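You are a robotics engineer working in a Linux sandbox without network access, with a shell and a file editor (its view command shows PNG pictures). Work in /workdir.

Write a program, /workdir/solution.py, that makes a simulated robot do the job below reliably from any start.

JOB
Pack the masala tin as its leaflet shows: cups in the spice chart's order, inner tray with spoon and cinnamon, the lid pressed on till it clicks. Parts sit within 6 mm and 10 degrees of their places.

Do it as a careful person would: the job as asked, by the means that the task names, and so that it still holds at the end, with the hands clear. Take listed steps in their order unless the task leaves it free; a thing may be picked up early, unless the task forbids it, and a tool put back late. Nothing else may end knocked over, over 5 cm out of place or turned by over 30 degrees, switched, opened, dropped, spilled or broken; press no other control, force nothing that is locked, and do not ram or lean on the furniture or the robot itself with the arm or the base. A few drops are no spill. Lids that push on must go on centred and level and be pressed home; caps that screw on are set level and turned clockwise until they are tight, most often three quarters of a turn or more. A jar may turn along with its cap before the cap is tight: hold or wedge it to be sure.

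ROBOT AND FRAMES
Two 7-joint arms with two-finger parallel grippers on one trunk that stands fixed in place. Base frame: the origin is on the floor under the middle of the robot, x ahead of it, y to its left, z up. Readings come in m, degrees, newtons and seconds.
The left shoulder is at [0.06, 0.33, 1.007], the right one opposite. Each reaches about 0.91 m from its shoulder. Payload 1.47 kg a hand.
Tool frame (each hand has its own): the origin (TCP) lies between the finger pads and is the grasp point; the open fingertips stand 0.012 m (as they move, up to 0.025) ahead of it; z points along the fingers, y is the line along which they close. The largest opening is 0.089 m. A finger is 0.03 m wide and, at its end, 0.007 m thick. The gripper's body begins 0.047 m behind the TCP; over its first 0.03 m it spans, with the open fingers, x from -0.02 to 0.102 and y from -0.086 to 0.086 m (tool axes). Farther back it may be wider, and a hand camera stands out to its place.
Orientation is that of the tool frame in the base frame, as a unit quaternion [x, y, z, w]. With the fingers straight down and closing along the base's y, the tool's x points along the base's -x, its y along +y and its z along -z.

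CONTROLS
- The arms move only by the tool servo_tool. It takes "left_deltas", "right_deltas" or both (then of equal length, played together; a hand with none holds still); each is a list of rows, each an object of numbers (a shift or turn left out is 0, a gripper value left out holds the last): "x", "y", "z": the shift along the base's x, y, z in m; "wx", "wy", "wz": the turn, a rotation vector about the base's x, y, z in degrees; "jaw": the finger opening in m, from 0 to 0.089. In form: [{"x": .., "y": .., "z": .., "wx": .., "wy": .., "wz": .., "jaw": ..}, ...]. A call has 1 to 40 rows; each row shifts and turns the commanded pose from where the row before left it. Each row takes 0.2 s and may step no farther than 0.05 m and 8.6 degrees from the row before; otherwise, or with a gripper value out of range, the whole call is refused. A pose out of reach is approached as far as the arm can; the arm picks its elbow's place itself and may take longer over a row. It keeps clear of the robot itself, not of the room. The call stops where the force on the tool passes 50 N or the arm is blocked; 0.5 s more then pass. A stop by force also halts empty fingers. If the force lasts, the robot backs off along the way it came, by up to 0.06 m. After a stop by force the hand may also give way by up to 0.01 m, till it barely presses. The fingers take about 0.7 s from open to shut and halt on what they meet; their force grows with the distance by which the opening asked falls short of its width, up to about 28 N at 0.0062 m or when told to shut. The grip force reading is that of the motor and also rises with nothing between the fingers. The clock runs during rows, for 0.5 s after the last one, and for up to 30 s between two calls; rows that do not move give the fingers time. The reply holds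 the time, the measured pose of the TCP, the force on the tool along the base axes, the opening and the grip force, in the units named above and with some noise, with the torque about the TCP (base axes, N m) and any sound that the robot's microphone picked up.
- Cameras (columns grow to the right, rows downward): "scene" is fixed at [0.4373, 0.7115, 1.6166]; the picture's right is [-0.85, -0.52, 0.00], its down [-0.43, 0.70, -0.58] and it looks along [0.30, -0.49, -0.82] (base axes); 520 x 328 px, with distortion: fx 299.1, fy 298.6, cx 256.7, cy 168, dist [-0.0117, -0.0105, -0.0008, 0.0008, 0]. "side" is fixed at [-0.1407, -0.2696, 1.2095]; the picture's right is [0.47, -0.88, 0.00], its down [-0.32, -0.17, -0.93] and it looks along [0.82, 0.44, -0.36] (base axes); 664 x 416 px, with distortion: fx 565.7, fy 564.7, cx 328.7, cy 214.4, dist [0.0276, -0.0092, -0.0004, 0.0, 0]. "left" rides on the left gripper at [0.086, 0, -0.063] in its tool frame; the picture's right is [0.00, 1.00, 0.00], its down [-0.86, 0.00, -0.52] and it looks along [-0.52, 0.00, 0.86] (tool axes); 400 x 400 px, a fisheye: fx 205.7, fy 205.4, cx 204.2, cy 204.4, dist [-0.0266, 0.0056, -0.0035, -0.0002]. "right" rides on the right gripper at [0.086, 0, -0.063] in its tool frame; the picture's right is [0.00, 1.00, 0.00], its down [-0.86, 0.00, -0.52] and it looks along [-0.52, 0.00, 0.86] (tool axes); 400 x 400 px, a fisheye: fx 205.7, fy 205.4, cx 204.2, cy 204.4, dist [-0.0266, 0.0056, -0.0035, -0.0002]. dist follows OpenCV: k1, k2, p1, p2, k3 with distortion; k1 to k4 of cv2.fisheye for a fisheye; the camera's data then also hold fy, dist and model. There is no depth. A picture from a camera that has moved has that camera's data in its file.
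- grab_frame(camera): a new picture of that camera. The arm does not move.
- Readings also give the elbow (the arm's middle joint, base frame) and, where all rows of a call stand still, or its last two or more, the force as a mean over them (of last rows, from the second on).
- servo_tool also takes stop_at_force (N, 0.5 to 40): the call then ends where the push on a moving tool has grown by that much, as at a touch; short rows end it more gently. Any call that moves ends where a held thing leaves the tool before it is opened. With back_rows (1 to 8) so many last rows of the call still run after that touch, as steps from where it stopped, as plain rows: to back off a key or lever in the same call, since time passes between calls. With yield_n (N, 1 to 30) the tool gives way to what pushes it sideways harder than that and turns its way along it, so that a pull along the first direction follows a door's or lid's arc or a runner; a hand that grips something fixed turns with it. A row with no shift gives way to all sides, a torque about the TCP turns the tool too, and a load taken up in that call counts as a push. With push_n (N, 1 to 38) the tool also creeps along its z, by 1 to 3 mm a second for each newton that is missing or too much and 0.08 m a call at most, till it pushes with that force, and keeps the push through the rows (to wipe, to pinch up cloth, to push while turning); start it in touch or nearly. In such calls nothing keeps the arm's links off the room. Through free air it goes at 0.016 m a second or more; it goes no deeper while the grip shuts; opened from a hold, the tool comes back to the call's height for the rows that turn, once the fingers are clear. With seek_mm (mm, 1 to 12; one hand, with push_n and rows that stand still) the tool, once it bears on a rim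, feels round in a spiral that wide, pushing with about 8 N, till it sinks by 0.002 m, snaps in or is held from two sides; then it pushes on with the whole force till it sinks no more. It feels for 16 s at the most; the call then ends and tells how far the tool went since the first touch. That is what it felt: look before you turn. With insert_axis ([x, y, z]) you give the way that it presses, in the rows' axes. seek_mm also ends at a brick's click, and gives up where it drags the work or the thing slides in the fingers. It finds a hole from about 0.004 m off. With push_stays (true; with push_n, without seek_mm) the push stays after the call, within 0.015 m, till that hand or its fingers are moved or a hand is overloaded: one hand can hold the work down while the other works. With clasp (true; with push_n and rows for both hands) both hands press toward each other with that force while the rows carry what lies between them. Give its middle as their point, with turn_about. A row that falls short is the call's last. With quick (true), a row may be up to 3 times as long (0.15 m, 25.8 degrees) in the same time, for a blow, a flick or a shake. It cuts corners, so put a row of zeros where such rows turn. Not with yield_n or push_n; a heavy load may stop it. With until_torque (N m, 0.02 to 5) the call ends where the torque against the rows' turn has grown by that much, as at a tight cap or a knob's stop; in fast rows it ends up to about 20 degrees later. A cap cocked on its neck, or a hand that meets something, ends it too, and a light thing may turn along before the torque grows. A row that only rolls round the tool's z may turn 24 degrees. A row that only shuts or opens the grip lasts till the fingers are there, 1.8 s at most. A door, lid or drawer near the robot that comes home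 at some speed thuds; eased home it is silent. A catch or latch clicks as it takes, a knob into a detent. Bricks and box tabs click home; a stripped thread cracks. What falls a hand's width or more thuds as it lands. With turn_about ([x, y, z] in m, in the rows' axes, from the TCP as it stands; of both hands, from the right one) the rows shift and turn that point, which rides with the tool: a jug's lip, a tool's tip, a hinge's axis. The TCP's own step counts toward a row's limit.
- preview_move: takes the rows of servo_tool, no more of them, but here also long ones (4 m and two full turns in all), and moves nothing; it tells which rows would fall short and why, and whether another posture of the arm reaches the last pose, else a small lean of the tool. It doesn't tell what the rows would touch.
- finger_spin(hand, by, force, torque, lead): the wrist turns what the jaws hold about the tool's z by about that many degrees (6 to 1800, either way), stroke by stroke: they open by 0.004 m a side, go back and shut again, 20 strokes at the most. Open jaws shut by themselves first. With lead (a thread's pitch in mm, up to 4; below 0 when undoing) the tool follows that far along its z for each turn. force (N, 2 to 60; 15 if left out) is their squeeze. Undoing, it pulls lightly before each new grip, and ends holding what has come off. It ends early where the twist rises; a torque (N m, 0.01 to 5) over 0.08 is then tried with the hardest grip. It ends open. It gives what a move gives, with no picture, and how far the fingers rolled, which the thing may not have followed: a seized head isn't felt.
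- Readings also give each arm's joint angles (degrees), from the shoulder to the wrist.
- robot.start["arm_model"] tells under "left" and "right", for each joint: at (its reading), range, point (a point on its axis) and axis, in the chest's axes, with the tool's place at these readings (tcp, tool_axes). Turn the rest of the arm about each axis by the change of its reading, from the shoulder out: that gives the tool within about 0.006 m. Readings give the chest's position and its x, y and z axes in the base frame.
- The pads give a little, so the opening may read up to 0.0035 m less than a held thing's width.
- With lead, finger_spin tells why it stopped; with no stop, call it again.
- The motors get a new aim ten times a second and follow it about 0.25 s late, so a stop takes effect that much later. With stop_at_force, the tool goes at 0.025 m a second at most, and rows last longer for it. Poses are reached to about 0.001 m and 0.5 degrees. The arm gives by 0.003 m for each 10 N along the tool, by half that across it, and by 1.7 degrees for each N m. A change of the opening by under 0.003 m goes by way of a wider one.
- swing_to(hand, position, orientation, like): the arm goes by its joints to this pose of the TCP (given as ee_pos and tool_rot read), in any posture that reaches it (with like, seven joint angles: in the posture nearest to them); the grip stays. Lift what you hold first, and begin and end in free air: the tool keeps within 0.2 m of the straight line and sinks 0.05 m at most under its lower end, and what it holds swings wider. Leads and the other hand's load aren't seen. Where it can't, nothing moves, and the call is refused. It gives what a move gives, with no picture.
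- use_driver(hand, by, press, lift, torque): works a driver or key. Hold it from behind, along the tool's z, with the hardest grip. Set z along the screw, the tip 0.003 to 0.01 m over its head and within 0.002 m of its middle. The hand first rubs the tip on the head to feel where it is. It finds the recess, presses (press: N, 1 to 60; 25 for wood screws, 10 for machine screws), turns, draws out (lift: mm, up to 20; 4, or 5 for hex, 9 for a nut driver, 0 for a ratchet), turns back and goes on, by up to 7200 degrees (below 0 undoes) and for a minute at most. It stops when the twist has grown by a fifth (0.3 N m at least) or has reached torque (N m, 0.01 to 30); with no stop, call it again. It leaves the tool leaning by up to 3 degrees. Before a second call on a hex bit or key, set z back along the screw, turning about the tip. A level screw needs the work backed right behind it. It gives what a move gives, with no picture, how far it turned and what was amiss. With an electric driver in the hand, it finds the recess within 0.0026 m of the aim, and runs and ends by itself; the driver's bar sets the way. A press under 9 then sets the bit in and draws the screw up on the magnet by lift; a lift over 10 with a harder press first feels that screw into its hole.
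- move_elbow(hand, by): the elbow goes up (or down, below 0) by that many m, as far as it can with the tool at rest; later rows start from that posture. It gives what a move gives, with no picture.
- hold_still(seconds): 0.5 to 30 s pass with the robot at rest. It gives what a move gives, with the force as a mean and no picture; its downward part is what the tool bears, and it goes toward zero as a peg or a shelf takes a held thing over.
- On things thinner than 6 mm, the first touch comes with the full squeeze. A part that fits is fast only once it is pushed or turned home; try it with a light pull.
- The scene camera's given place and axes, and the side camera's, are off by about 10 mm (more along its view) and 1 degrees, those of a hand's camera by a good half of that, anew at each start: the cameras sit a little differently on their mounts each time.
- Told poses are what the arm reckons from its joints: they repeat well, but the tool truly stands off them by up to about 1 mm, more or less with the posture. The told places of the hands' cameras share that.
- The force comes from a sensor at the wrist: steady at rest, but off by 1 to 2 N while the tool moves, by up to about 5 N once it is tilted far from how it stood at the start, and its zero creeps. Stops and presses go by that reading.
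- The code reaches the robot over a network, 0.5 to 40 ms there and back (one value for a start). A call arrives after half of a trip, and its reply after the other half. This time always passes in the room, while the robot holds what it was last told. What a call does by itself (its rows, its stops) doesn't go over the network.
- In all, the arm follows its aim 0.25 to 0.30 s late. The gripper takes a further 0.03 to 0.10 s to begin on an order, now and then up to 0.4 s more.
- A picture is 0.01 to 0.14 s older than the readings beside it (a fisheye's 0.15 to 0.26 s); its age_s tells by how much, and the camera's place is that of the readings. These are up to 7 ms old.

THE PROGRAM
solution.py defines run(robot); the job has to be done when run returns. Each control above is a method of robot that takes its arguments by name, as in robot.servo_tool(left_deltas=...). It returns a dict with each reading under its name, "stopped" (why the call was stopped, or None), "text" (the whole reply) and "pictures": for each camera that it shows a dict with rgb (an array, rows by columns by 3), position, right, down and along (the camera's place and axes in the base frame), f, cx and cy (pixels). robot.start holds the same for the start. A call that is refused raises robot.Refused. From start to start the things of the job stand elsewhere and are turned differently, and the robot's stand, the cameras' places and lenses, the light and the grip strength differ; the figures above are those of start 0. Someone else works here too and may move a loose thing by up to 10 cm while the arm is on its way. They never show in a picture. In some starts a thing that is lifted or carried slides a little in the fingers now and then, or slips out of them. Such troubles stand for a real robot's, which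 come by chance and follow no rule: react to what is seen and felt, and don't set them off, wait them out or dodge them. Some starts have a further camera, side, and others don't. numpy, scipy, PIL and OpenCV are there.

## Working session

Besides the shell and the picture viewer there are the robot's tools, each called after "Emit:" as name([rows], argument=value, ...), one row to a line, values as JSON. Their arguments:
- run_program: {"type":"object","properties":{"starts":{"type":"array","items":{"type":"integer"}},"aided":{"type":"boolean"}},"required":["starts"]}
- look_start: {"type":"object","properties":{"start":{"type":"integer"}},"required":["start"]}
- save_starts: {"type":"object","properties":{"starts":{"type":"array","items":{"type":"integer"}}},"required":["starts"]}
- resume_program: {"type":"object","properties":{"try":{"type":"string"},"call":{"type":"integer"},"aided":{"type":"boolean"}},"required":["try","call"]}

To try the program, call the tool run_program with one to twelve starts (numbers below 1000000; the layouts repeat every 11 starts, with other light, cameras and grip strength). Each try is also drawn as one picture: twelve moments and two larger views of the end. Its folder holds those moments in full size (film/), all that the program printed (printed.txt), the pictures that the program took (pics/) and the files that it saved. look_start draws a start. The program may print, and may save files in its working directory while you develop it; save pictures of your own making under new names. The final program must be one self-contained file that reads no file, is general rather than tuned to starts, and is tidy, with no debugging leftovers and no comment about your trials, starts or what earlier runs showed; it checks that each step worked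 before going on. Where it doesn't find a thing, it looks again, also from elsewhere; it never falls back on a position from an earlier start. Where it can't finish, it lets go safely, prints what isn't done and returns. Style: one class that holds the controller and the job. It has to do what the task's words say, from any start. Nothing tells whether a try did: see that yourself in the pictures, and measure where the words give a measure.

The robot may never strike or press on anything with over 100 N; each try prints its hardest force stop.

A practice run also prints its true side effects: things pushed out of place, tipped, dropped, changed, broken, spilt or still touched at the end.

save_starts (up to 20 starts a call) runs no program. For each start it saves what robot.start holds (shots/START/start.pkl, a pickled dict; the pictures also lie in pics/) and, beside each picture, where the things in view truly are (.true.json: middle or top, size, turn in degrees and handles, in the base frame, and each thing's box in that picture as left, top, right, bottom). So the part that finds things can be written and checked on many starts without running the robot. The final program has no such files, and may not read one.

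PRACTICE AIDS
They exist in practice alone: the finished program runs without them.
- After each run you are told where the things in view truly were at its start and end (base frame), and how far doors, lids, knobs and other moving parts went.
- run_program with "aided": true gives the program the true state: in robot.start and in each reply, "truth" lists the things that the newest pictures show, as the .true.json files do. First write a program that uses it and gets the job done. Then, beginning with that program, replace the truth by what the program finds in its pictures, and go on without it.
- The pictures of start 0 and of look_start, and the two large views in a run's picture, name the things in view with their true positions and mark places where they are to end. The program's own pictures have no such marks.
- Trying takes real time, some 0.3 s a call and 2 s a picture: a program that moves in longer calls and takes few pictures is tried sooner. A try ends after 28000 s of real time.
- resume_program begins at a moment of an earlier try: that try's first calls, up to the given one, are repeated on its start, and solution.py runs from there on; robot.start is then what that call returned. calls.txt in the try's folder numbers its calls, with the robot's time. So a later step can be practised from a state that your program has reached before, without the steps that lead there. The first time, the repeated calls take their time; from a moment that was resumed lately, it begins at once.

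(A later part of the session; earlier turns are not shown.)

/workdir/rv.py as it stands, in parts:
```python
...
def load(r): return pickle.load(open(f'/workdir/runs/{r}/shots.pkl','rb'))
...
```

View /workdir/v/a.png

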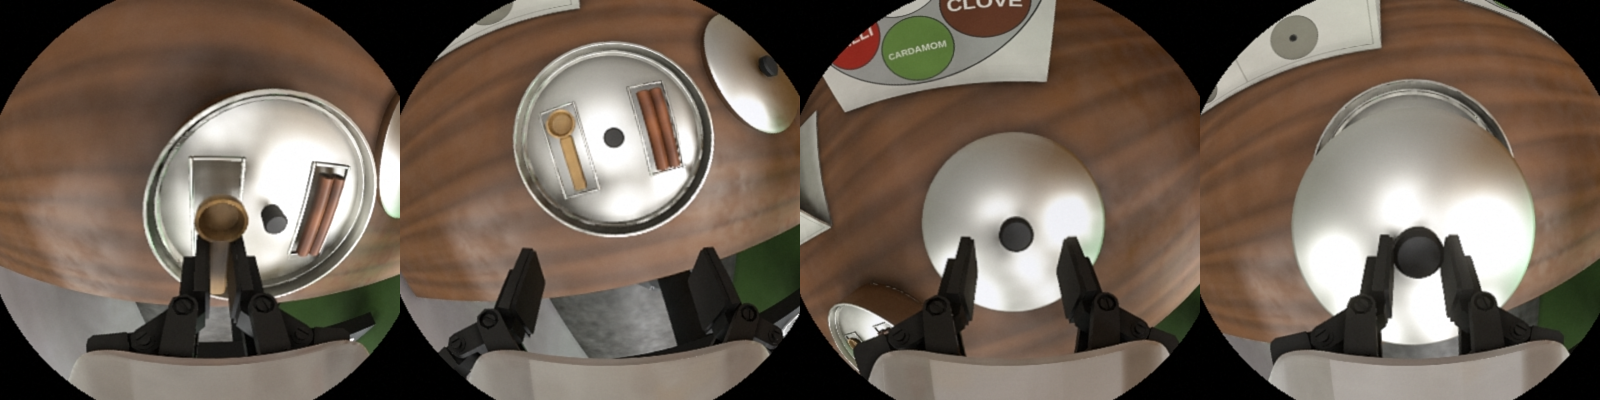

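View /workdir/runs/042_start99/film.png

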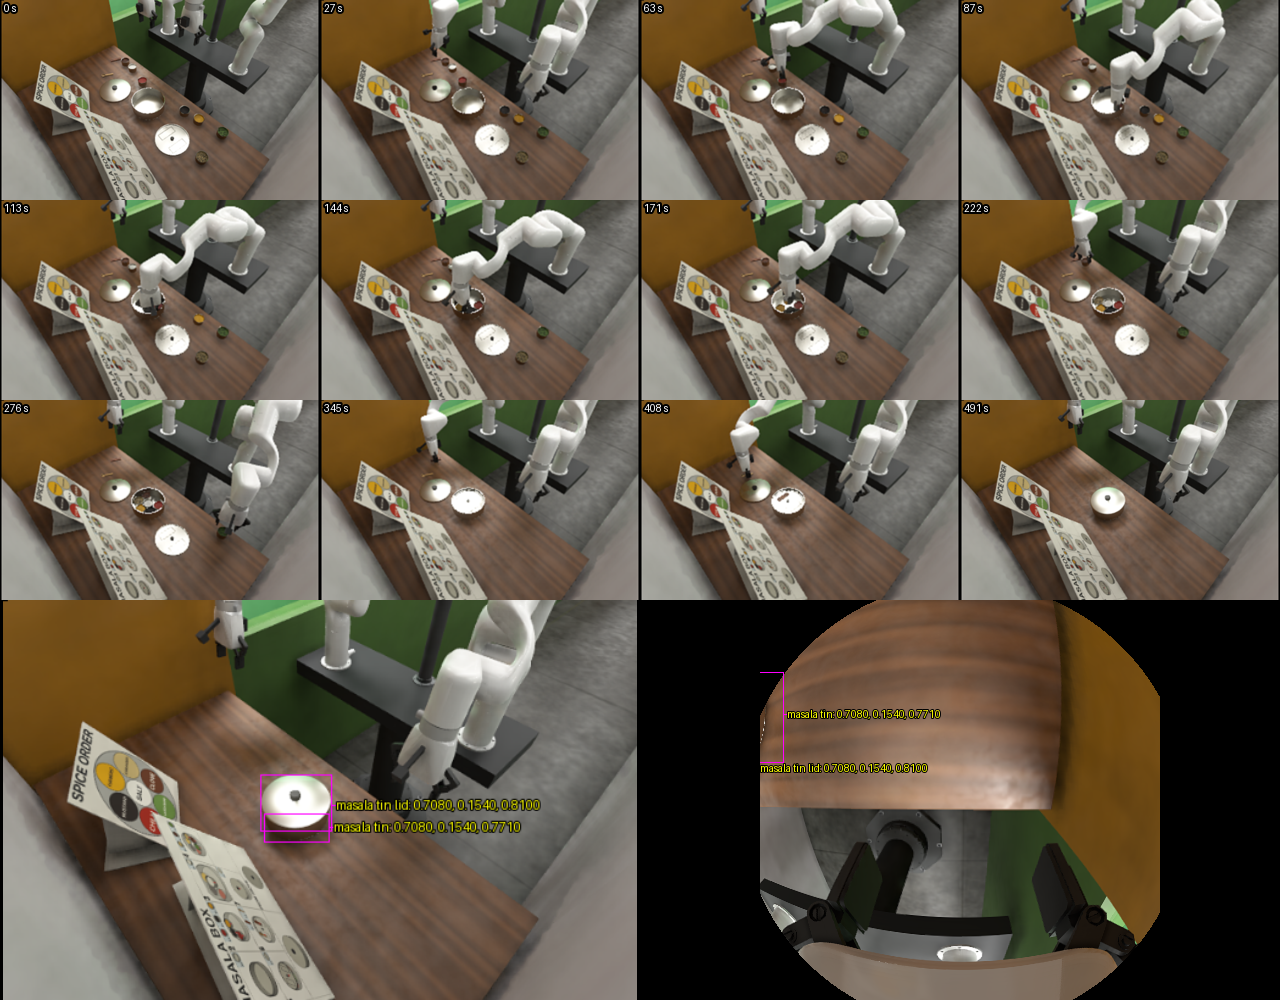

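Emit:
run_program(starts=[40117,41218,42319,43420,44521,45622,46723,47824,48925,50026,51127,52228])

```text
start 40117: the program ran to its end; ended at 514 s after 252 calls; force stops 0; side effects: none; picture: runs/043_start40117/film.png
truly, at the start (base frame, m): masala tin middle [0.706, 0.155, 0.771], turned -97.0 degrees; salt cup middle [0.578, -0.148, 0.758], turned -80.0 degrees; turmeric cup middle [0.582, 0.409, 0.758], turned -75.0 degrees; mustard seed cup middle [0.595, 0.323, 0.758], turned -72.0 degrees; chilli powder cup middle [0.613, -0.006, 0.758], turned -87.0 degrees; cardamom cup middle [0.558, 0.54, 0.758], turned -63.0 degrees; clove cup middle [0.573, -0.233, 0.758], turned -73.0 degrees; coriander seed cup middle [0.735, 0.549, 0.758], turned -84.0 degrees; inner tray middle [0.758, 0.388, 0.749], turned -97.0 degrees; spice spoon middle [0.73, -0.221, 0.745], turned -116.0 degrees; cinnamon stick middle [0.598, -0.315, 0.746], turned -114.0 degrees; masala tin lid middle [0.772, -0.073, 0.759], turned -91.0 degrees
truly, at the end (base frame, m): masala tin middle [0.707, 0.154, 0.771], turned -97.0 degrees; salt cup middle [0.708, 0.153, 0.762], turned -49.0 degrees; turmeric cup middle [0.765, 0.156, 0.762], turned -81.0 degrees; mustard seed cup middle [0.735, 0.203, 0.762], turned -14.0 degrees; chilli powder cup middle [0.678, 0.204, 0.762], turned -115.0 degrees; cardamom cup middle [0.649, 0.154, 0.762], turned -85.0 degrees; clove cup middle [0.678, 0.105, 0.762], turned 37.0 degrees; coriander seed cup middle [0.735, 0.103, 0.762], turned -166.0 degrees; inner tray middle [0.709, 0.154, 0.789], turned -89.0 degrees; spice spoon middle [0.709, 0.196, 0.788], turned -89.0 degrees; cinnamon stick middle [0.709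, 0.113, 0.789], turned -89.0 degrees; masala tin lid middle [0.707, 0.154, 0.81], turned -77.0 degrees
Taking it up anew: the fingers met something on the way to the mustard.
The tin is packed and its lid has clicked.

start 41218: the program ran to its end; ended at 498 s after 242 calls; force stops 0; side effects: none; picture: runs/043_start41218/film.png
truly, at the start (base frame, m): masala tin middle [0.702, 0.152, 0.771], turned -83.0 degrees; salt cup middle [0.583, -0.11, 0.758], turned -105.0 degrees; turmeric cup middle [0.611, 0.403, 0.758], turned -102.0 degrees; mustard seed cup middle [0.56, 0.318, 0.758], turned -100.0 degrees; chilli powder cup middle [0.601, -0.007, 0.758], turned -105.0 degrees; cardamom cup middle [0.602, 0.516, 0.758], turned -78.0 degrees; clove cup middle [0.564, -0.241, 0.758], turned -98.0 degrees; coriander seed cup middle [0.758, 0.531, 0.758], turned -107.0 degrees; inner tray middle [0.789, 0.377, 0.749], turned -79.0 degrees; spice spoon middle [0.73, -0.234, 0.745], turned -103.0 degrees; cinnamon stick middle [0.75, -0.306, 0.746], turned -105.0 degrees; masala tin lid middle [0.777, -0.083, 0.759], turned -94.0 degrees
truly, at the end (base frame, m): masala tin middle [0.703, 0.151, 0.771], turned -83.0 degrees; salt cup middle [0.704, 0.15, 0.762], turned -85.0 degrees; turmeric cup middle [0.761, 0.15, 0.762], turned -107.0 degrees; mustard seed cup middle [0.732, 0.201, 0.762], turned -41.0 degrees; chilli powder cup middle [0.674, 0.201, 0.762], turned -133.0 degrees; cardamom cup middle [0.645, 0.151, 0.762], turned -99.0 degrees; clove cup middle [0.674, 0.1, 0.762], turned 16.0 degrees; coriander seed cup middle [0.733, 0.1, 0.762], turned 178.0 degrees; inner tray middle [0.704, 0.15, 0.789], turned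 -90.0 degrees; spice spoon middle [0.704, 0.191, 0.788], turned -90.0 degrees; cinnamon stick middle [0.704, 0.107, 0.789], turned -90.0 degrees; masala tin lid middle [0.703, 0.151, 0.81], turned -80.0 degrees
The tin is packed and its lid has clicked.

start 42319: the program ran to its end; ended at 404 s after 218 calls; force stops 0; side effects: masala clove on the floor; picture: runs/043_start42319/film.png
truly, at the start (base frame, m): masala tin middle [0.754, 0.168, 0.771], turned -89.0 degrees; salt cup middle [0.65, -0.11, 0.758], turned -111.0 degrees; turmeric cup middle [0.581, 0.428, 0.758], turned -73.0 degrees; mustard seed cup middle [0.55, 0.339, 0.758], turned -79.0 degrees; chilli powder cup middle [0.598, 0.06, 0.758], turned -59.0 degrees; cardamom cup middle [0.602, 0.552, 0.758], turned -114.0 degrees; clove cup middle [0.565, -0.202, 0.758], turned -98.0 degrees; coriander seed cup middle [0.693, 0.519, 0.758], turned -80.0 degrees; inner tray middle [0.743, 0.362, 0.749], turned -90.0 degrees; spice spoon middle [0.655, -0.221, 0.745], turned -120.0 degrees; cinnamon stick middle [0.629, -0.303, 0.746], turned -83.0 degrees; masala tin lid middle [0.802, -0.074, 0.759], turned -86.0 degrees
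truly, at the end (base frame, m): masala tin middle [0.754, 0.168, 0.771], turned -89.0 degrees; salt cup middle [0.753, 0.168, 0.762], turned -84.0 degrees; turmeric cup middle [0.811, 0.17, 0.762], turned -79.0 degrees; mustard seed cup middle [0.782, 0.219, 0.762], turned -16.0 degrees; chilli powder cup middle [0.725, 0.218, 0.762], turned -95.0 degrees; cardamom cup middle [0.602, 0.552, 0.758], turned -114.0 degrees; clove cup middle [0.509, -0.376, 0.018], turned -22.0 degrees; coriander seed cup middle [0.782, 0.119, 0.762], turned 168.0 degrees; inner tray middle [0.743, 0.362, 0.749], turned -90.0 degrees; spice spoon middle [0.655, -0.221, 0.745], turned -120.0 degrees; cinnamon stick middle [0.629, -0.303, 0.746], turned -83.0 degrees; masala tin lid middle [0.802, -0.074, 0.759], turned -86.0 degrees
Taking it up anew: the coriander slipped out of the fingers.
Taking it up anew: the clove slipped out of the fingers.
Stopped: the clove is nowhere to be seen. Not in place: clove, cardamom, tray, cinnamon, spoon, lid.

start 43420: the program ran to its end; ended at 353 s after 179 calls; force stops 0; side effects: none; picture: runs/043_start43420/film.png
truly, at the start (base frame, m): masala tin middle [0.747, 0.14, 0.771], turned -101.0 degrees; salt cup middle [0.585, -0.143, 0.758], turned -104.0 degrees; turmeric cup middle [0.595, 0.422, 0.758], turned -109.0 degrees; mustard seed cup middle [0.579, 0.222, 0.758], turned -99.0 degrees; chilli powder cup middle [0.614, -0.034, 0.758], turned -91.0 degrees; cardamom cup middle [0.576, 0.519, 0.758], turned -90.0 degrees; clove cup middle [0.614, -0.267, 0.758], turned -58.0 degrees; coriander seed cup middle [0.813, 0.497, 0.758], turned -103.0 degrees; inner tray middle [0.768, 0.353, 0.749],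 turned -93.0 degrees; spice spoon middle [0.747, -0.223, 0.745], turned -82.0 degrees; cinnamon stick middle [0.723, -0.324, 0.746], turned -84.0 degrees; masala tin lid middle [0.785, -0.088, 0.759], turned -90.0 degrees
truly, at the end (base frame, m): masala tin middle [0.747, 0.14, 0.771], turned -101.0 degrees; salt cup middle [0.746, 0.14, 0.762], turned -81.0 degrees; turmeric cup middle [0.803, 0.14, 0.762], turned -117.0 degrees; mustard seed cup middle [0.775, 0.19, 0.762], turned -29.0 degrees; chilli powder cup middle [0.718, 0.19, 0.762], turned -118.0 degrees; cardamom cup middle [0.688, 0.14, 0.762], turned -107.0 degrees; clove cup middle [0.716, 0.09, 0.762], turned 60.0 degrees; coriander seed cup middle [0.775, 0.09, 0.762], turned -169.0 degrees; inner tray middle [0.745, 0.14, 0.789], turned -89.0 degrees; spice spoon middle [0.747, -0.223, 0.745], turned -82.0 degrees; cinnamon stick middle [0.741, -0.402, 0.746], turned -93.0 degrees; masala tin lid middle [0.785, -0.088, 0.759], turned -90.0 degrees; masala leaflet middle [0.991, 0.35, 0.873], turned -88.0 degrees
Taking it up anew: the fingers missed the cinnamon.
Stopped: neither hand can grip the cinnamon. Not in place: cinnamon, spoon, lid.

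start 44521: the program ran to its end; ended at 547 s after 271 calls; force stops 0; side effects: none; picture: runs/043_start44521/film.png
truly, at the start (base frame, m): masala tin middle [0.688, 0.145, 0.771], turned -77.0 degrees; salt cup middle [0.594, -0.14, 0.758], turned -69.0 degrees; turmeric cup middle [0.578, 0.389, 0.758], turned -91.0 degrees; mustard seed cup middle [0.562, 0.306, 0.758], turned -90.0 degrees; chilli powder cup middle [0.574, -0.035, 0.758], turned -77.0 degrees; cardamom cup middle [0.558, 0.501, 0.758], turned -112.0 degrees; clove cup middle [0.599, -0.269, 0.758], turned -68.0 degrees; coriander seed cup middle [0.656, 0.561, 0.758], turned -111.0 degrees; inner tray middle [0.755, 0.377, 0.749], turned -91.0 degrees; spice spoon middle [0.73, -0.23, 0.745], turned -92.0 degrees; cinnamon stick middle [0.757, -0.316, 0.746], turned -101.0 degrees; masala tin lid middle [0.761, -0.091, 0.759], turned -88.0 degrees
truly, at the end (base frame, m): masala tin middle [0.688, 0.145, 0.771], turned -77.0 degrees; salt cup middle [0.69, 0.144, 0.762], turned -47.0 degrees; turmeric cup middle [0.747, 0.146, 0.762], turned -97.0 degrees; mustard seed cup middle [0.714, 0.198, 0.762], turned -49.0 degrees; chilli powder cup middle [0.66, 0.195, 0.762], turned -100.0 degrees; cardamom cup middle [0.629, 0.144, 0.762], turned -133.0 degrees; clove cup middle [0.66, 0.093, 0.762], turned 52.0 degrees; coriander seed cup middle [0.718, 0.094, 0.762], turned 166.0 degrees; inner tray middle [0.688, 0.146, 0.789], turned -89.0 degrees; spice spoon middle [0.686, 0.186, 0.788], turned -89.0 degrees; cinnamon stick middle [0.689, 0.104, 0.789], turned -88.0 degrees; masala tin lid middle [0.688, 0.145, 0.81], turned -72.0 degrees
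Taking it up anew: the lid slipped out of the fingers.
The tin is packed and its lid has clicked.

start 45622: the program ran to its end; ended at 530 s after 253 calls; force stops 0; side effects: none; picture: runs/043_start45622/film.png
truly, at the start (base frame, m): masala tin middle [0.728, 0.147, 0.771], turned -81.0 degrees; salt cup middle [0.563, -0.144, 0.758], turned -102.0 degrees; turmeric cup middle [0.597, 0.422, 0.758], turned -90.0 degrees; mustard seed cup middle [0.567, 0.228, 0.758], turned -88.0 degrees; chilli powder cup middle [0.593, -0.065, 0.758], turned -89.0 degrees; cardamom cup middle [0.59, 0.556, 0.758], turned -65.0 degrees; clove cup middle [0.577, -0.232, 0.758], turned -89.0 degrees; coriander seed cup middle [0.766, 0.574, 0.758], turned -75.0 degrees; inner tray middle [0.772, 0.376, 0.749], turned -80.0 degrees; spice spoon middle [0.741, -0.219, 0.745], turned -93.0 degrees; cinnamon stick middle [0.688, -0.329, 0.746], turned -86.0 degrees; masala tin lid middle [0.747, -0.075, 0.759], turned -83.0 degrees
truly, at the end (base frame, m): masala tin middle [0.73, 0.146, 0.771], turned -81.0 degrees; salt cup middle [0.73, 0.146, 0.762], turned -76.0 degrees; turmeric cup middle [0.787, 0.146, 0.762], turned -104.0 degrees; mustard seed cup middle [0.758, 0.196, 0.762], turned -12.0 degrees; chilli powder cup middle [0.7, 0.196, 0.762], turned -113.0 degrees; cardamom cup middle [0.671, 0.147, 0.762], turned -88.0 degrees; clove cup middle [0.699, 0.097, 0.762], turned 24.0 degrees; coriander seed cup middle [0.757, 0.096, 0.762], turned -156.0 degrees; inner tray middle [0.731, 0.146, 0.789], turned -92.0 degrees; spice spoon middle [0.73, 0.188, 0.788], turned -91.0 degrees; cinnamon stick middle [0.728, 0.104, 0.789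], turned -91.0 degrees; masala tin lid middle [0.73, 0.146, 0.81], turned -68.0 degrees
Taking it up anew: the fingers missed the spoon.
The tin is packed and its lid has clicked.

start 46723: the program ran to its end; ended at 514 s after 250 calls; force stops 0; side effects: none; picture: runs/043_start46723/film.png
truly, at the start (base frame, m): masala tin middle [0.69, 0.134, 0.771], turned -73.0 degrees; salt cup middle [0.594, -0.125, 0.758], turned -105.0 degrees; turmeric cup middle [0.633, 0.415, 0.758], turned -100.0 degrees; mustard seed cup middle [0.555, 0.303, 0.758], turned -79.0 degrees; chilli powder cup middle [0.573, -0.04, 0.758], turned -81.0 degrees; cardamom cup middle [0.586, 0.555, 0.758], turned -64.0 degrees; clove cup middle [0.581, -0.249, 0.758], turned -61.0 degrees; coriander seed cup middle [0.691, 0.578, 0.758], turned -65.0 degrees; inner tray middle [0.774, 0.376, 0.749], turned -95.0 degrees; spice spoon middle [0.727, -0.233, 0.745], turned -102.0 degrees; cinnamon stick middle [0.703, -0.325, 0.746], turned -89.0 degrees; masala tin lid middle [0.775, -0.09, 0.759], turned -90.0 degrees
truly, at the end (base frame, m): masala tin middle [0.691, 0.134, 0.771], turned -73.0 degrees; salt cup middle [0.691, 0.134, 0.762], turned -84.0 degrees; turmeric cup middle [0.747, 0.134, 0.762], turned -107.0 degrees; mustard seed cup middle [0.718, 0.183, 0.762], turned -11.0 degrees; chilli powder cup middle [0.66, 0.184, 0.762], turned -105.0 degrees; cardamom cup middle [0.632, 0.135, 0.762], turned -87.0 degrees; clove cup middle [0.659, 0.085, 0.762], turned 55.0 degrees; coriander seed cup middle [0.718, 0.084, 0.762], turned -140.0 degrees; inner tray middle [0.691, 0.134, 0.789], turned -89.0 degrees; spice spoon middle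 [0.69, 0.175, 0.788], turned -89.0 degrees; cinnamon stick middle [0.69, 0.092, 0.789], turned -89.0 degrees; masala tin lid middle [0.691, 0.134, 0.81], turned -76.0 degrees
The tin is packed and its lid has clicked.

start 47824: the program ran to its end; ended at 502 s after 249 calls; force stops 0; side effects: none; picture: runs/043_start47824/film.png
truly, at the start (base frame, m): masala tin middle [0.748, 0.141, 0.771], turned -82.0 degrees; salt cup middle [0.548, -0.15, 0.758], turned -83.0 degrees; turmeric cup middle [0.563, 0.407, 0.758], turned -107.0 degrees; mustard seed cup middle [0.592, 0.297, 0.758], turned -64.0 degrees; chilli powder cup middle [0.571, 0.069, 0.758], turned -86.0 degrees; cardamom cup middle [0.569, 0.513, 0.758], turned -104.0 degrees; clove cup middle [0.637, -0.138, 0.758], turned -73.0 degrees; coriander seed cup middle [0.707, 0.58, 0.758], turned -124.0 degrees; inner tray middle [0.782, 0.35, 0.749], turned -88.0 degrees; spice spoon middle [0.639, -0.234, 0.745], turned -96.0 degrees; cinnamon stick middle [0.771, -0.228, 0.746], turned -100.0 degrees; masala tin lid middle [0.795, -0.093, 0.759], turned -88.0 degrees
truly, at the end (base frame, m): masala tin middle [0.748, 0.141, 0.771], turned -82.0 degrees; salt cup middle [0.749, 0.14, 0.762], turned -50.0 degrees; turmeric cup middle [0.806, 0.14, 0.762], turned -112.0 degrees; mustard seed cup middle [0.777, 0.191, 0.762], turned -6.0 degrees; chilli powder cup middle [0.718, 0.189, 0.762], turned -119.0 degrees; cardamom cup middle [0.689, 0.139, 0.762], turned -124.0 degrees; clove cup middle [0.718, 0.091, 0.762], turned 22.0 degrees; coriander seed cup middle [0.776, 0.089, 0.762], turned 158.0 degrees; inner tray middle [0.749, 0.142, 0.789], turned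 -90.0 degrees; spice spoon middle [0.747, 0.183, 0.788], turned -89.0 degrees; cinnamon stick middle [0.748, 0.1, 0.789], turned -90.0 degrees; masala tin lid middle [0.748, 0.141, 0.81], turned -59.0 degrees
The tin is packed and its lid has clicked.

start 48925: the program ran to its end; ended at 500 s after 245 calls; force stops 0; side effects: none; picture: runs/043_start48925/film.png
truly, at the start (base frame, m): masala tin middle [0.697, 0.125, 0.771], turned -96.0 degrees; salt cup middle [0.551, -0.108, 0.758], turned -96.0 degrees; turmeric cup middle [0.558, 0.412, 0.758], turned -105.0 degrees; mustard seed cup middle [0.598, 0.275, 0.758], turned -60.0 degrees; chilli powder cup middle [0.596, -0.022, 0.758], turned -87.0 degrees; cardamom cup middle [0.585, 0.52, 0.758], turned -89.0 degrees; clove cup middle [0.561, -0.188, 0.758], turned -80.0 degrees; coriander seed cup middle [0.705, 0.552, 0.758], turned -66.0 degrees; inner tray middle [0.78, 0.333, 0.749], turned -91.0 degrees; spice spoon middle [0.831, -0.236, 0.745], turned -54.0 degrees; cinnamon stick middle [0.689, -0.297, 0.746], turned -123.0 degrees; masala tin lid middle [0.74, -0.088, 0.759], turned -93.0 degrees
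truly, at the end (base frame, m): masala tin middle [0.699, 0.124, 0.771], turned -95.0 degrees; salt cup middle [0.699, 0.124, 0.762], turned -72.0 degrees; turmeric cup middle [0.756, 0.126, 0.762], turned -111.0 degrees; mustard seed cup middle [0.729, 0.175, 0.762], turned 8.0 degrees; chilli powder cup middle [0.67, 0.174, 0.762], turned -114.0 degrees; cardamom cup middle [0.64, 0.125, 0.762], turned -108.0 degrees; clove cup middle [0.67, 0.074, 0.762], turned 33.0 degrees; coriander seed cup middle [0.728, 0.075, 0.762], turned -139.0 degrees; inner tray middle [0.699, 0.125, 0.789], turned -92.0 degrees; spice spoon middle [0.7, 0.167, 0.788], turned -92.0 degrees; cinnamon stick middle [0.696, 0.082, 0.789], turned -91.0 degrees; masala tin lid middle [0.699, 0.124, 0.81], turned -80.0 degrees
Taking it up anew: the clove lies otherwise than planned for.
The tin is packed and its lid has clicked.

start 50026: the program ran to its end; ended at 524 s after 254 calls; force stops 0; side effects: none; picture: runs/043_start50026/film.png
truly, at the start (base frame, m): masala tin middle [0.732, 0.152, 0.771], turned -80.0 degrees; salt cup middle [0.592, -0.129, 0.758], turned -96.0 degrees; turmeric cup middle [0.588, 0.424, 0.758], turned -111.0 degrees; mustard seed cup middle [0.578, 0.282, 0.758], turned -96.0 degrees; chilli powder cup middle [0.573, -0.011, 0.758], turned -74.0 degrees; cardamom cup middle [0.579, 0.548, 0.758], turned -123.0 degrees; clove cup middle [0.621, -0.241, 0.758], turned -94.0 degrees; coriander seed cup middle [0.684, 0.52, 0.758], turned -72.0 degrees; inner tray middle [0.733, 0.359, 0.749], turned -90.0 degrees; spice spoon middle [0.753, -0.228, 0.745], turned -79.0 degrees; cinnamon stick middle [0.721, -0.296,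 0.746], turned -85.0 degrees; masala tin lid middle [0.783, -0.084, 0.759], turned -96.0 degrees
truly, at the end (base frame, m): masala tin middle [0.734, 0.152, 0.771], turned -80.0 degrees; salt cup middle [0.733, 0.153, 0.762], turned -78.0 degrees; turmeric cup middle [0.791, 0.151, 0.762], turned -119.0 degrees; mustard seed cup middle [0.762, 0.202, 0.762], turned -31.0 degrees; chilli powder cup middle [0.704, 0.202, 0.762], turned -101.0 degrees; cardamom cup middle [0.676, 0.152, 0.762], turned -142.0 degrees; clove cup middle [0.704, 0.101, 0.762], turned 21.0 degrees; coriander seed cup middle [0.762, 0.102, 0.762], turned -148.0 degrees; inner tray middle [0.735, 0.153, 0.789], turned -89.0 degrees; spice spoon middle [0.735, 0.195, 0.788], turned -89.0 degrees; cinnamon stick middle [0.734, 0.111, 0.789], turned -89.0 degrees; masala tin lid middle [0.734, 0.152, 0.81], turned -80.0 degrees
Taking it up anew: the salt slipped out of the fingers.
The tin is packed and its lid has clicked.

start 51127: the program ran to its end; ended at 500 s after 247 calls; force stops 0; side effects: none; picture: runs/043_start51127/film.png
truly, at the start (base frame, m): masala tin middle [0.735, 0.16, 0.771], turned -104.0 degrees; salt cup middle [0.558, -0.11, 0.758], turned -99.0 degrees; turmeric cup middle [0.591, 0.4, 0.758], turned -102.0 degrees; mustard seed cup middle [0.57, 0.3, 0.758], turned -84.0 degrees; chilli powder cup middle [0.566, 0.063, 0.758], turned -93.0 degrees; cardamom cup middle [0.573, 0.515, 0.758], turned -94.0 degrees; clove cup middle [0.548, -0.218, 0.758], turned -87.0 degrees; coriander seed cup middle [0.779, 0.538, 0.758], turned -92.0 degrees; inner tray middle [0.754, 0.387, 0.749], turned -81.0 degrees; spice spoon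 middle [0.725, -0.226, 0.745], turned -60.0 degrees; cinnamon stick middle [0.576, -0.307, 0.746], turned -90.0 degrees; masala tin lid middle [0.77, -0.076, 0.759], turned -88.0 degrees
truly, at the end (base frame, m): masala tin middle [0.735, 0.16, 0.771], turned -103.0 degrees; salt cup middle [0.734, 0.158, 0.762], turned -80.0 degrees; turmeric cup middle [0.792, 0.159, 0.762], turned -106.0 degrees; mustard seed cup middle [0.763, 0.209, 0.762], turned -17.0 degrees; chilli powder cup middle [0.706, 0.208, 0.762], turned -126.0 degrees; cardamom cup middle [0.676, 0.159, 0.762], turned -110.0 degrees; clove cup middle [0.705, 0.108, 0.762], turned -7.0 degrees; coriander seed cup middle [0.763, 0.109, 0.762], turned -169.0 degrees; inner tray middle [0.736, 0.158, 0.789], turned -89.0 degrees; spice spoon middle [0.736, 0.198, 0.788], turned -90.0 degrees; cinnamon stick middle [0.735, 0.115, 0.789], turned -90.0 degrees; masala tin lid middle [0.735, 0.16, 0.81], turned -72.0 degrees
Taking it up anew: the clove slipped out of the fingers.
Taking it up anew: the tray slipped out of the fingers.
The tin is packed and its lid has clicked.

start 52228: the program ran to its end; ended at 519 s after 249 calls; force stops 0; side effects: none; picture: runs/043_start52228/film.png
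truly, at the start (base frame, m): masala tin middle [0.706, 0.155, 0.771], turned -97.0 degrees; salt cup middle [0.578, -0.148, 0.758], turned -80.0 degrees; turmeric cup middle [0.582, 0.409, 0.758], turned -75.0 degrees; mustard seed cup middle [0.595, 0.323, 0.758], turned -72.0 degrees; chilli powder cup middle [0.613, -0.006, 0.758], turned -87.0 degrees; cardamom cup middle [0.558, 0.54, 0.758], turned -63.0 degrees; clove cup middle [0.573, -0.233, 0.758], turned -73.0 degrees; coriander seed cup middle [0.735, 0.549, 0.758], turned -84.0 degrees; inner tray middle [0.758, 0.388, 0.749], turned -97.0 degrees; spice spoon middle [0.73, -0.221, 0.745], turned -116.0 degrees; cinnamon stick middle [0.598, -0.315, 0.746], turned -114.0 degrees; masala tin lid middle [0.772, -0.073, 0.759], turned -91.0 degrees
truly, at the end (base frame, m): masala tin middle [0.707, 0.154, 0.771], turned -97.0 degrees; salt cup middle [0.708, 0.154, 0.762], turned -50.0 degrees; turmeric cup middle [0.765, 0.153, 0.762], turned -82.0 degrees; mustard seed cup middle [0.738, 0.203, 0.762], turned -12.0 degrees; chilli powder cup middle [0.678, 0.204, 0.762], turned -115.0 degrees; cardamom cup middle [0.649, 0.156, 0.762], turned -93.0 degrees; clove cup middle [0.677, 0.105, 0.762], turned 37.0 degrees; coriander seed cup middle [0.735, 0.103, 0.762], turned -165.0 degrees; inner tray middle [0.708, 0.155, 0.789], turned -89.0 degrees; spice spoon middle [0.706, 0.197, 0.788], turned -89.0 degrees; cinnamon stick middle [0.707, 0.114, 0.789], turned -89.0 degrees; masala tin lid middle [0.707, 0.154, 0.81], turned -76.0 degrees
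Taking it up anew: the fingers missed the cardamom.
The tin is packed and its lid has clicked.
```

```bash
cd /workdir; head -c 600 runs/043_start42319/calls.txt; echo; grep -n 'left the tool\|heard\|thud' runs/043_start42319/calls.txt | cut -c1-250 | head; sed -n 138,175p runs/043_start42319/calls.txt | cut -c1-200; ls runs/043_start42319 runs/043_start42319/pics | tr '\n' ' ' | sed 's/[0-9a-z_]*\.json //g'
```

```text
1 3.4 s swing_to
2 6.9 s swing_to
3 8.7 s servo_tool
4 8.7 s grab_frame
5 11.8 s servo_tool
6 11.8 s grab_frame
7 15.2 s servo_tool
8 15.2 s grab_frame
9 17.5 s servo_tool
10 17.5 s grab_frame
11 20.3 s servo_tool
12 20.3 s grab_frame
13 23.6 s servo_tool
14 26.8 s servo_tool
15 26.8 s grab_frame
16 29.8 s servo_tool
17 29.8 s grab_frame
18 31.9 s servo_tool
19 33.1 s servo_tool
20 33.1 s grab_frame
21 35.8 s servo_tool
22 35.8 s grab_frame
23 58.0 s servo_tool
24 59.1 s servo_tool
25 60.2 s swing_to
26 62.8 s servo_tool
27 62.8 s grab_frame
28 65.3 s servo_tool
29 65.3 s grab_frame
30 67.5 s 
138 270.6 s grab_frame
139 272.6 s servo_tool
140 272.6 s grab_frame
141 275.6 s servo_tool
142 278.6 s servo_tool
143 278.6 s grab_frame
144 280.7 s servo_tool
145 280.7 s grab_frame
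146 284.3 s servo_tool
147 284.3 s grab_frame
148 286.6 s servo_tool
149 286.6 s grab_frame
150 291.1 s servo_tool
151 292.1 s swing_to
152 295.2 s servo_tool
153 295.3 s grab_frame
154 297.5 s servo_tool
155 298.6 s servo_tool
156 298.7 s grab_frame
157 302.6 s servo_tool
158 302.6 s grab_frame
159 304.6 s servo_tool
160 304.6 s grab_frame
161 307.0 s servo_tool
162 309.0 s servo_tool
163 309.0 s grab_frame
164 311.1 s servo_tool
165 311.1 s grab_frame
166 315.6 s servo_tool
167 315.6 s grab_frame
168 317.8 s servo_tool
169 317.8 s grab_frame
170 321.7 s servo_tool
171 322.8 s servo_tool
172 322.8 s grab_frame
173 324.9 s servo_tool
174 324.9 s grab_frame
175 327.4 s servo_tool
runs/043_start42319: calls.txt film film.png pics printed.txt solution.py  runs/043_start42319/pics: 000_left.png 000_right.png 000_scene.png 000_side.png 005_left.png 007_left.png 010_left.png 012_left.png 015_left.png 019_right.png 021_right.png 025_right.png 027_right.png 033_left.png 036_left.png 044_left.png 054_left.png 056_left.png 064_left.png 074_left.png 076_left.png 085_left.png 094_left.png 097_left.png 104_left.png 113_left.png 115_left.png 125_left.png 127_left.png 134_left.png 143_left.png 148_right.png 158_left.png 162_right.png 164_right.png 166_right.png 168_right.png 172_left.png 174_left.png 176_left.png 178_left.png 183_right.png 186_right.png 188_right.png 190_right.png 194_left.png 196_left.png 198_left.png 200_left.png 203_left.png 206_left.png 208_left.png 210_left.png 212_left.png 214_left.png 216_left.png 221_right.png 223_right.png 225_right.png 227_right.png 231_left.png 233_left.png 235_left.png 237_left.png 239_left.png 244_right.png 247_right.png 249_right.png 251_right.png 
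```

View /workdir/runs/043_start42319/film.png

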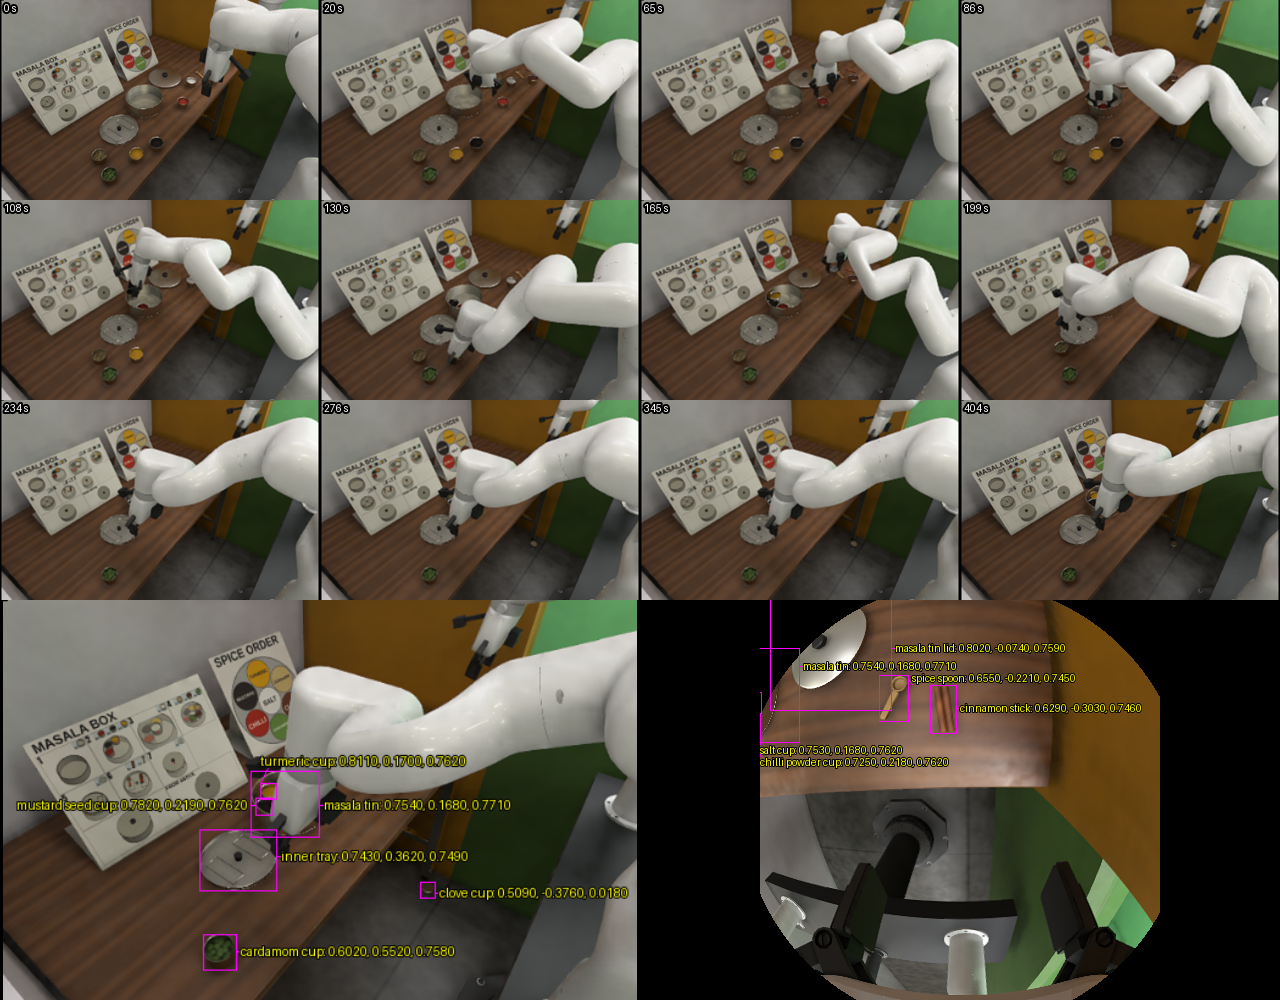

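View /workdir/runs/043_start43420/film.png

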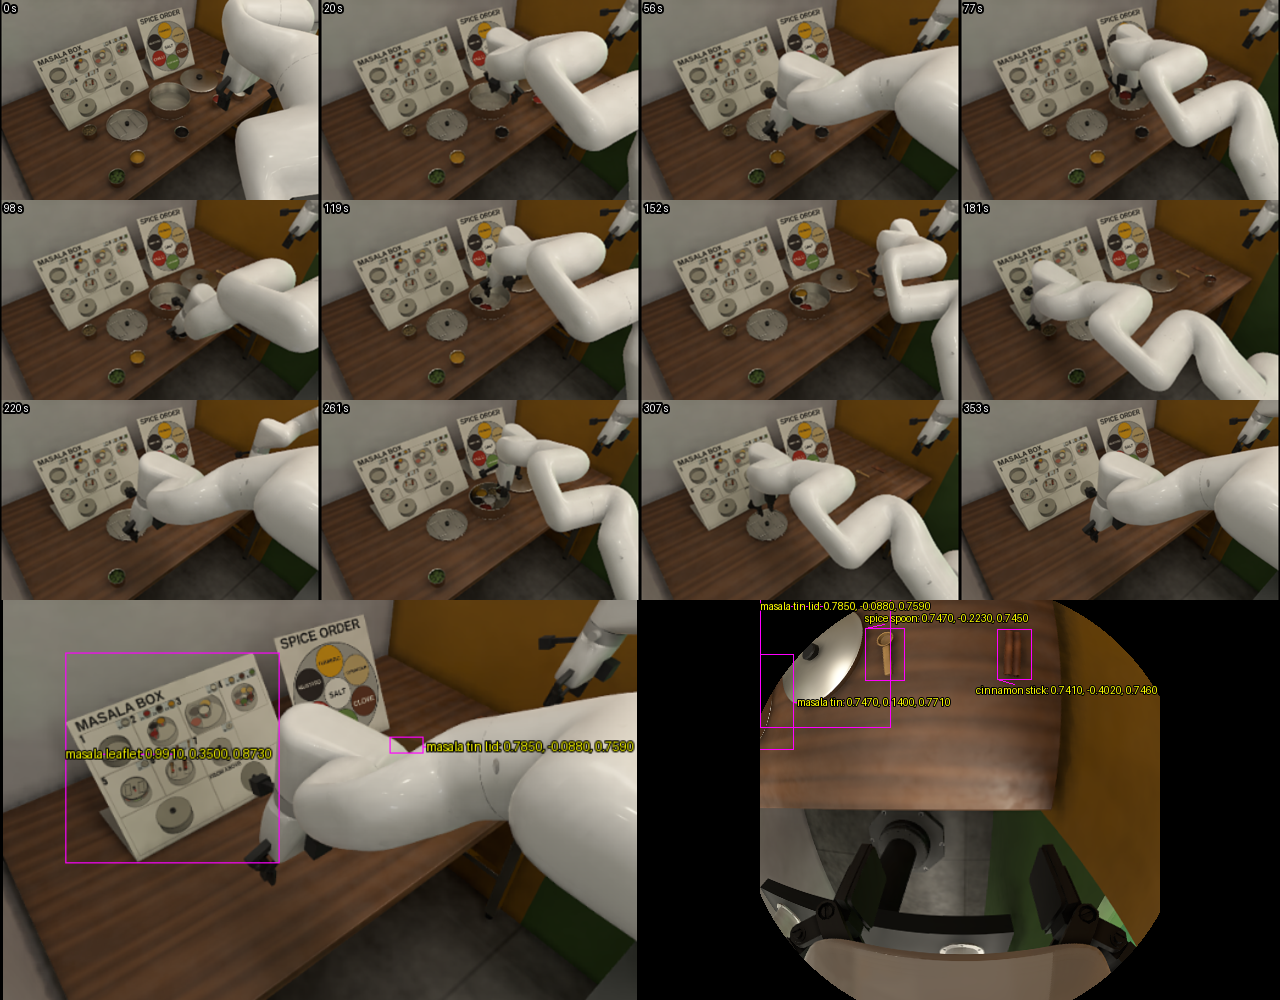

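```bash
cd /workdir && sed -n 116,140p runs/043_start42319/calls.txt | tr '\n' ';'; python - <<'EOF'
import json,numpy as np
from PIL import Image
d='/workdir/runs/043_start42319/pics/'
L=['143_left','148_right','158_left','162_right']
for f in L: print(f,json.load(open(d+f+'.json'))['position'])
Image.fromarray(np.hstack([np.array(Image.open(d+f+'.png').convert('RGB')) for f in L])).save('/workdir/v/a.png')
EOF
ls runs/043_start42319/film
```

```text
116 228.1 s servo_tool;117 230.4 s servo_tool;118 230.4 s grab_frame;119 234.0 s servo_tool;120 235.0 s swing_to;121 237.1 s servo_tool;122 237.1 s grab_frame;123 239.6 s servo_tool;124 242.7 s servo_tool;125 244.7 s servo_tool;126 247.0 s servo_tool;127 249.5 s servo_tool;128 251.0 s servo_tool;129 253.8 s servo_tool;130 257.1 s servo_tool;131 257.1 s grab_frame;132 261.2 s servo_tool;133 264.6 s servo_tool;134 264.6 s grab_frame;135 267.0 s servo_tool;136 267.0 s grab_frame;137 270.6 s servo_tool;138 270.6 s grab_frame;139 272.6 s servo_tool;140 272.6 s grab_frame;143_left [0.7529, 0.1692, 0.9704]
148_right [0.6461, -0.1806, 0.9058]
158_left [0.6189, -0.0497, 0.9811]
162_right [0.6391, -0.0486, 0.9814]
00_0s.png
01_20s.png
02_65s.png
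03_86s.png
04_108s.png
05_130s.png
06_165s.png
07_199s.png
08_234s.png
09_276s.png
10_345s.png
11_404s.png
```

View /workdir/v/a.png

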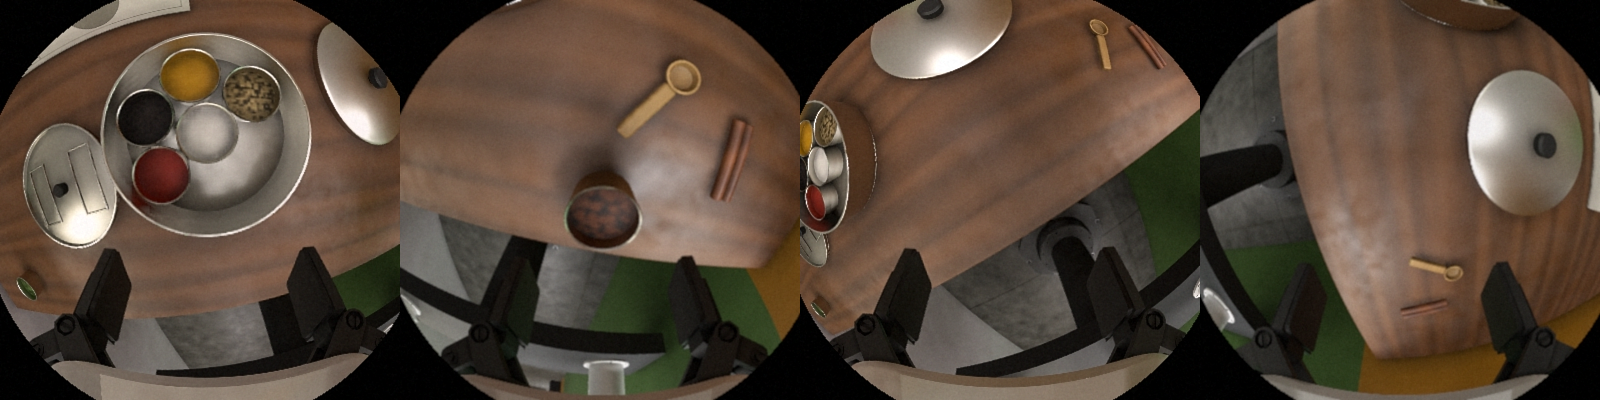

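```bash
cd /workdir && cat > solution.py <<'EOF'
def run(robot):
    print(robot.start['text'][:900])
    for k in range(10):
        r = robot.grab_frame(camera='side' if k % 2 == 0 else 'right')
        tr = r.get('truth') or []
        if isinstance(tr, dict): tr = tr.get('things', [])
        print(r['t'], [(t['centre'], t['tilt'], t['yaw']) for t in tr if 'clove' in t['name']])
        robot.servo_tool(left_deltas=[{}]) if k % 2 else None
EOF
```

```text
(no output)
```

Emit:
resume_program(try="043_start42319", call=127, aided=true)

```text
start 42319: the program crashed; ended at 249 s after 1 calls; force stops 0; side effects: masala clove on the floor; picture: runs/044_start42319/film.png
truly, at the start (base frame, m): masala tin middle [0.754, 0.168, 0.771], turned -89.0 degrees; salt cup middle [0.65, -0.11, 0.758], turned -111.0 degrees; turmeric cup middle [0.581, 0.428, 0.758], turned -73.0 degrees; mustard seed cup middle [0.55, 0.339, 0.758], turned -79.0 degrees; chilli powder cup middle [0.598, 0.06, 0.758], turned -59.0 degrees; cardamom cup middle [0.602, 0.552, 0.758], turned -114.0 degrees; clove cup middle [0.565, -0.202, 0.758], turned -98.0 degrees; coriander seed cup middle [0.693, 0.519, 0.758], turned -80.0 degrees; inner tray middle [0.743, 0.362, 0.749], turned -90.0 degrees; spice spoon middle [0.655, -0.221, 0.745], turned -120.0 degrees; cinnamon stick middle [0.629, -0.303, 0.746], turned -83.0 degrees; masala tin lid middle [0.802, -0.074, 0.759], turned -86.0 degrees
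truly, at the end (base frame, m): masala tin middle [0.754, 0.168, 0.771], turned -89.0 degrees; salt cup middle [0.753, 0.168, 0.762], turned -84.0 degrees; turmeric cup middle [0.811, 0.17, 0.762], turned -79.0 degrees; mustard seed cup middle [0.782, 0.219, 0.762], turned -16.0 degrees; chilli powder cup middle [0.725, 0.218, 0.762], turned -95.0 degrees; cardamom cup middle [0.602, 0.552, 0.758], turned -114.0 degrees; clove cup middle [0.424, -0.418, 0.075], turned -109.0 degrees; coriander seed cup middle [0.782, 0.119, 0.762], turned 168.0 degrees; inner tray middle [0.743, 0.362, 0.749], turned -90.0 degrees; spice spoon middle [0.655, -0.221, 0.745], turned -120.0 degrees; cinnamon stick middle [0.629, -0.303, 0.746], turned -83.0 degrees; masala tin lid middle [0.802, -0.074, 0.759], turned -86.0 degrees; spice chart middle [1.038, -0.065, 0.873], turned -96.0 degrees
t: 249.5
left_ee_pos: [0.5299, 0.4002, 0.9893]
left_tool_rot: [0.996, -0.001, 0.085, -0.001]
left_force: [0.5, 0.2, -0.8]
left_wrist_torque: [-0.04, 0.06, 0.0]
left_finger_gap: 0.0887
left_gripper_force: 0.1
left_joint angles: [-4.5, -6.8, -4.4, 123.5, 1.1, 53.6, -9.6]
left_elbow: [0.077, 0.3351, 1.3042]
right_ee_pos: [0.606, -0.0501, 0.8625]
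right_tool_rot: [0.973, 0.231, -0.002, -0.002]
right_force: [-0.5, 1.4, 0.3]
right_wrist_torque: [-0.15, -0.02, 0.0]
right_finger_gap: 0.0
right_gripper_force: 22.9
right_joint angles: [17.8, 34.1, 11.8, 87.8, -7.4, 59.1, 4.8]
right_elbow: [0.254, -0.2558, 1.2211]
right joints allow a turn about the tool's z of: [200.0, -200.0]
chest position: [0.0001, 0.0003, 1.0072]
chest axes: [[1.0, 0.0001, -0.0001], [-0.0001, 1.0, -0.0002], [0.0001, 0.0002, 1.0]]
heard: thud, thud
stopped in row 10 (right hand): the held thing left the tool; the commanded pose 
Traceback (most recent call last):
  File "solution.py", line 7, in run
    print(r['t'], [(t['centre'], t['tilt'], t['yaw']) for t in tr if 'clove' in t['name']])
          ~^^^^^
KeyError: 't'
```

```bash
cd /workdir && cp good_042.py solution.py
```

```text
(no output)
```

```bash
cd /workdir && cat > solution.py <<'EOF'
def run(robot):
    def look(cam):
        r = robot.grab_frame(camera=cam)
        tr = r.get('truth') or []
        if isinstance(tr, dict): tr = tr.get('things', [])
        print('   ', cam, [(t['centre'], t['tilt'], t['yaw']) for t in tr if 'clove' in t['name']])
    s = robot.start
    print(s['t'], s['right_ee_pos'], s['right_tool_rot'], s['right_finger_gap'], s['right_force'])
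    look('right')
    p = s['right_ee_pos']
    row = {'x': (0.606 - p[0]) / 8, 'y': (-0.05 - p[1]) / 8}
    for k in range(5):
        r = robot.servo_tool(right_deltas=[row] * 2)
        print(r['t'], r['right_ee_pos'], r['right_finger_gap'], r['stopped'], [l for l in r['text'].splitlines() if 'heard' in l])
        look('right'); look('side')
EOF
```

```text
(no output)
```

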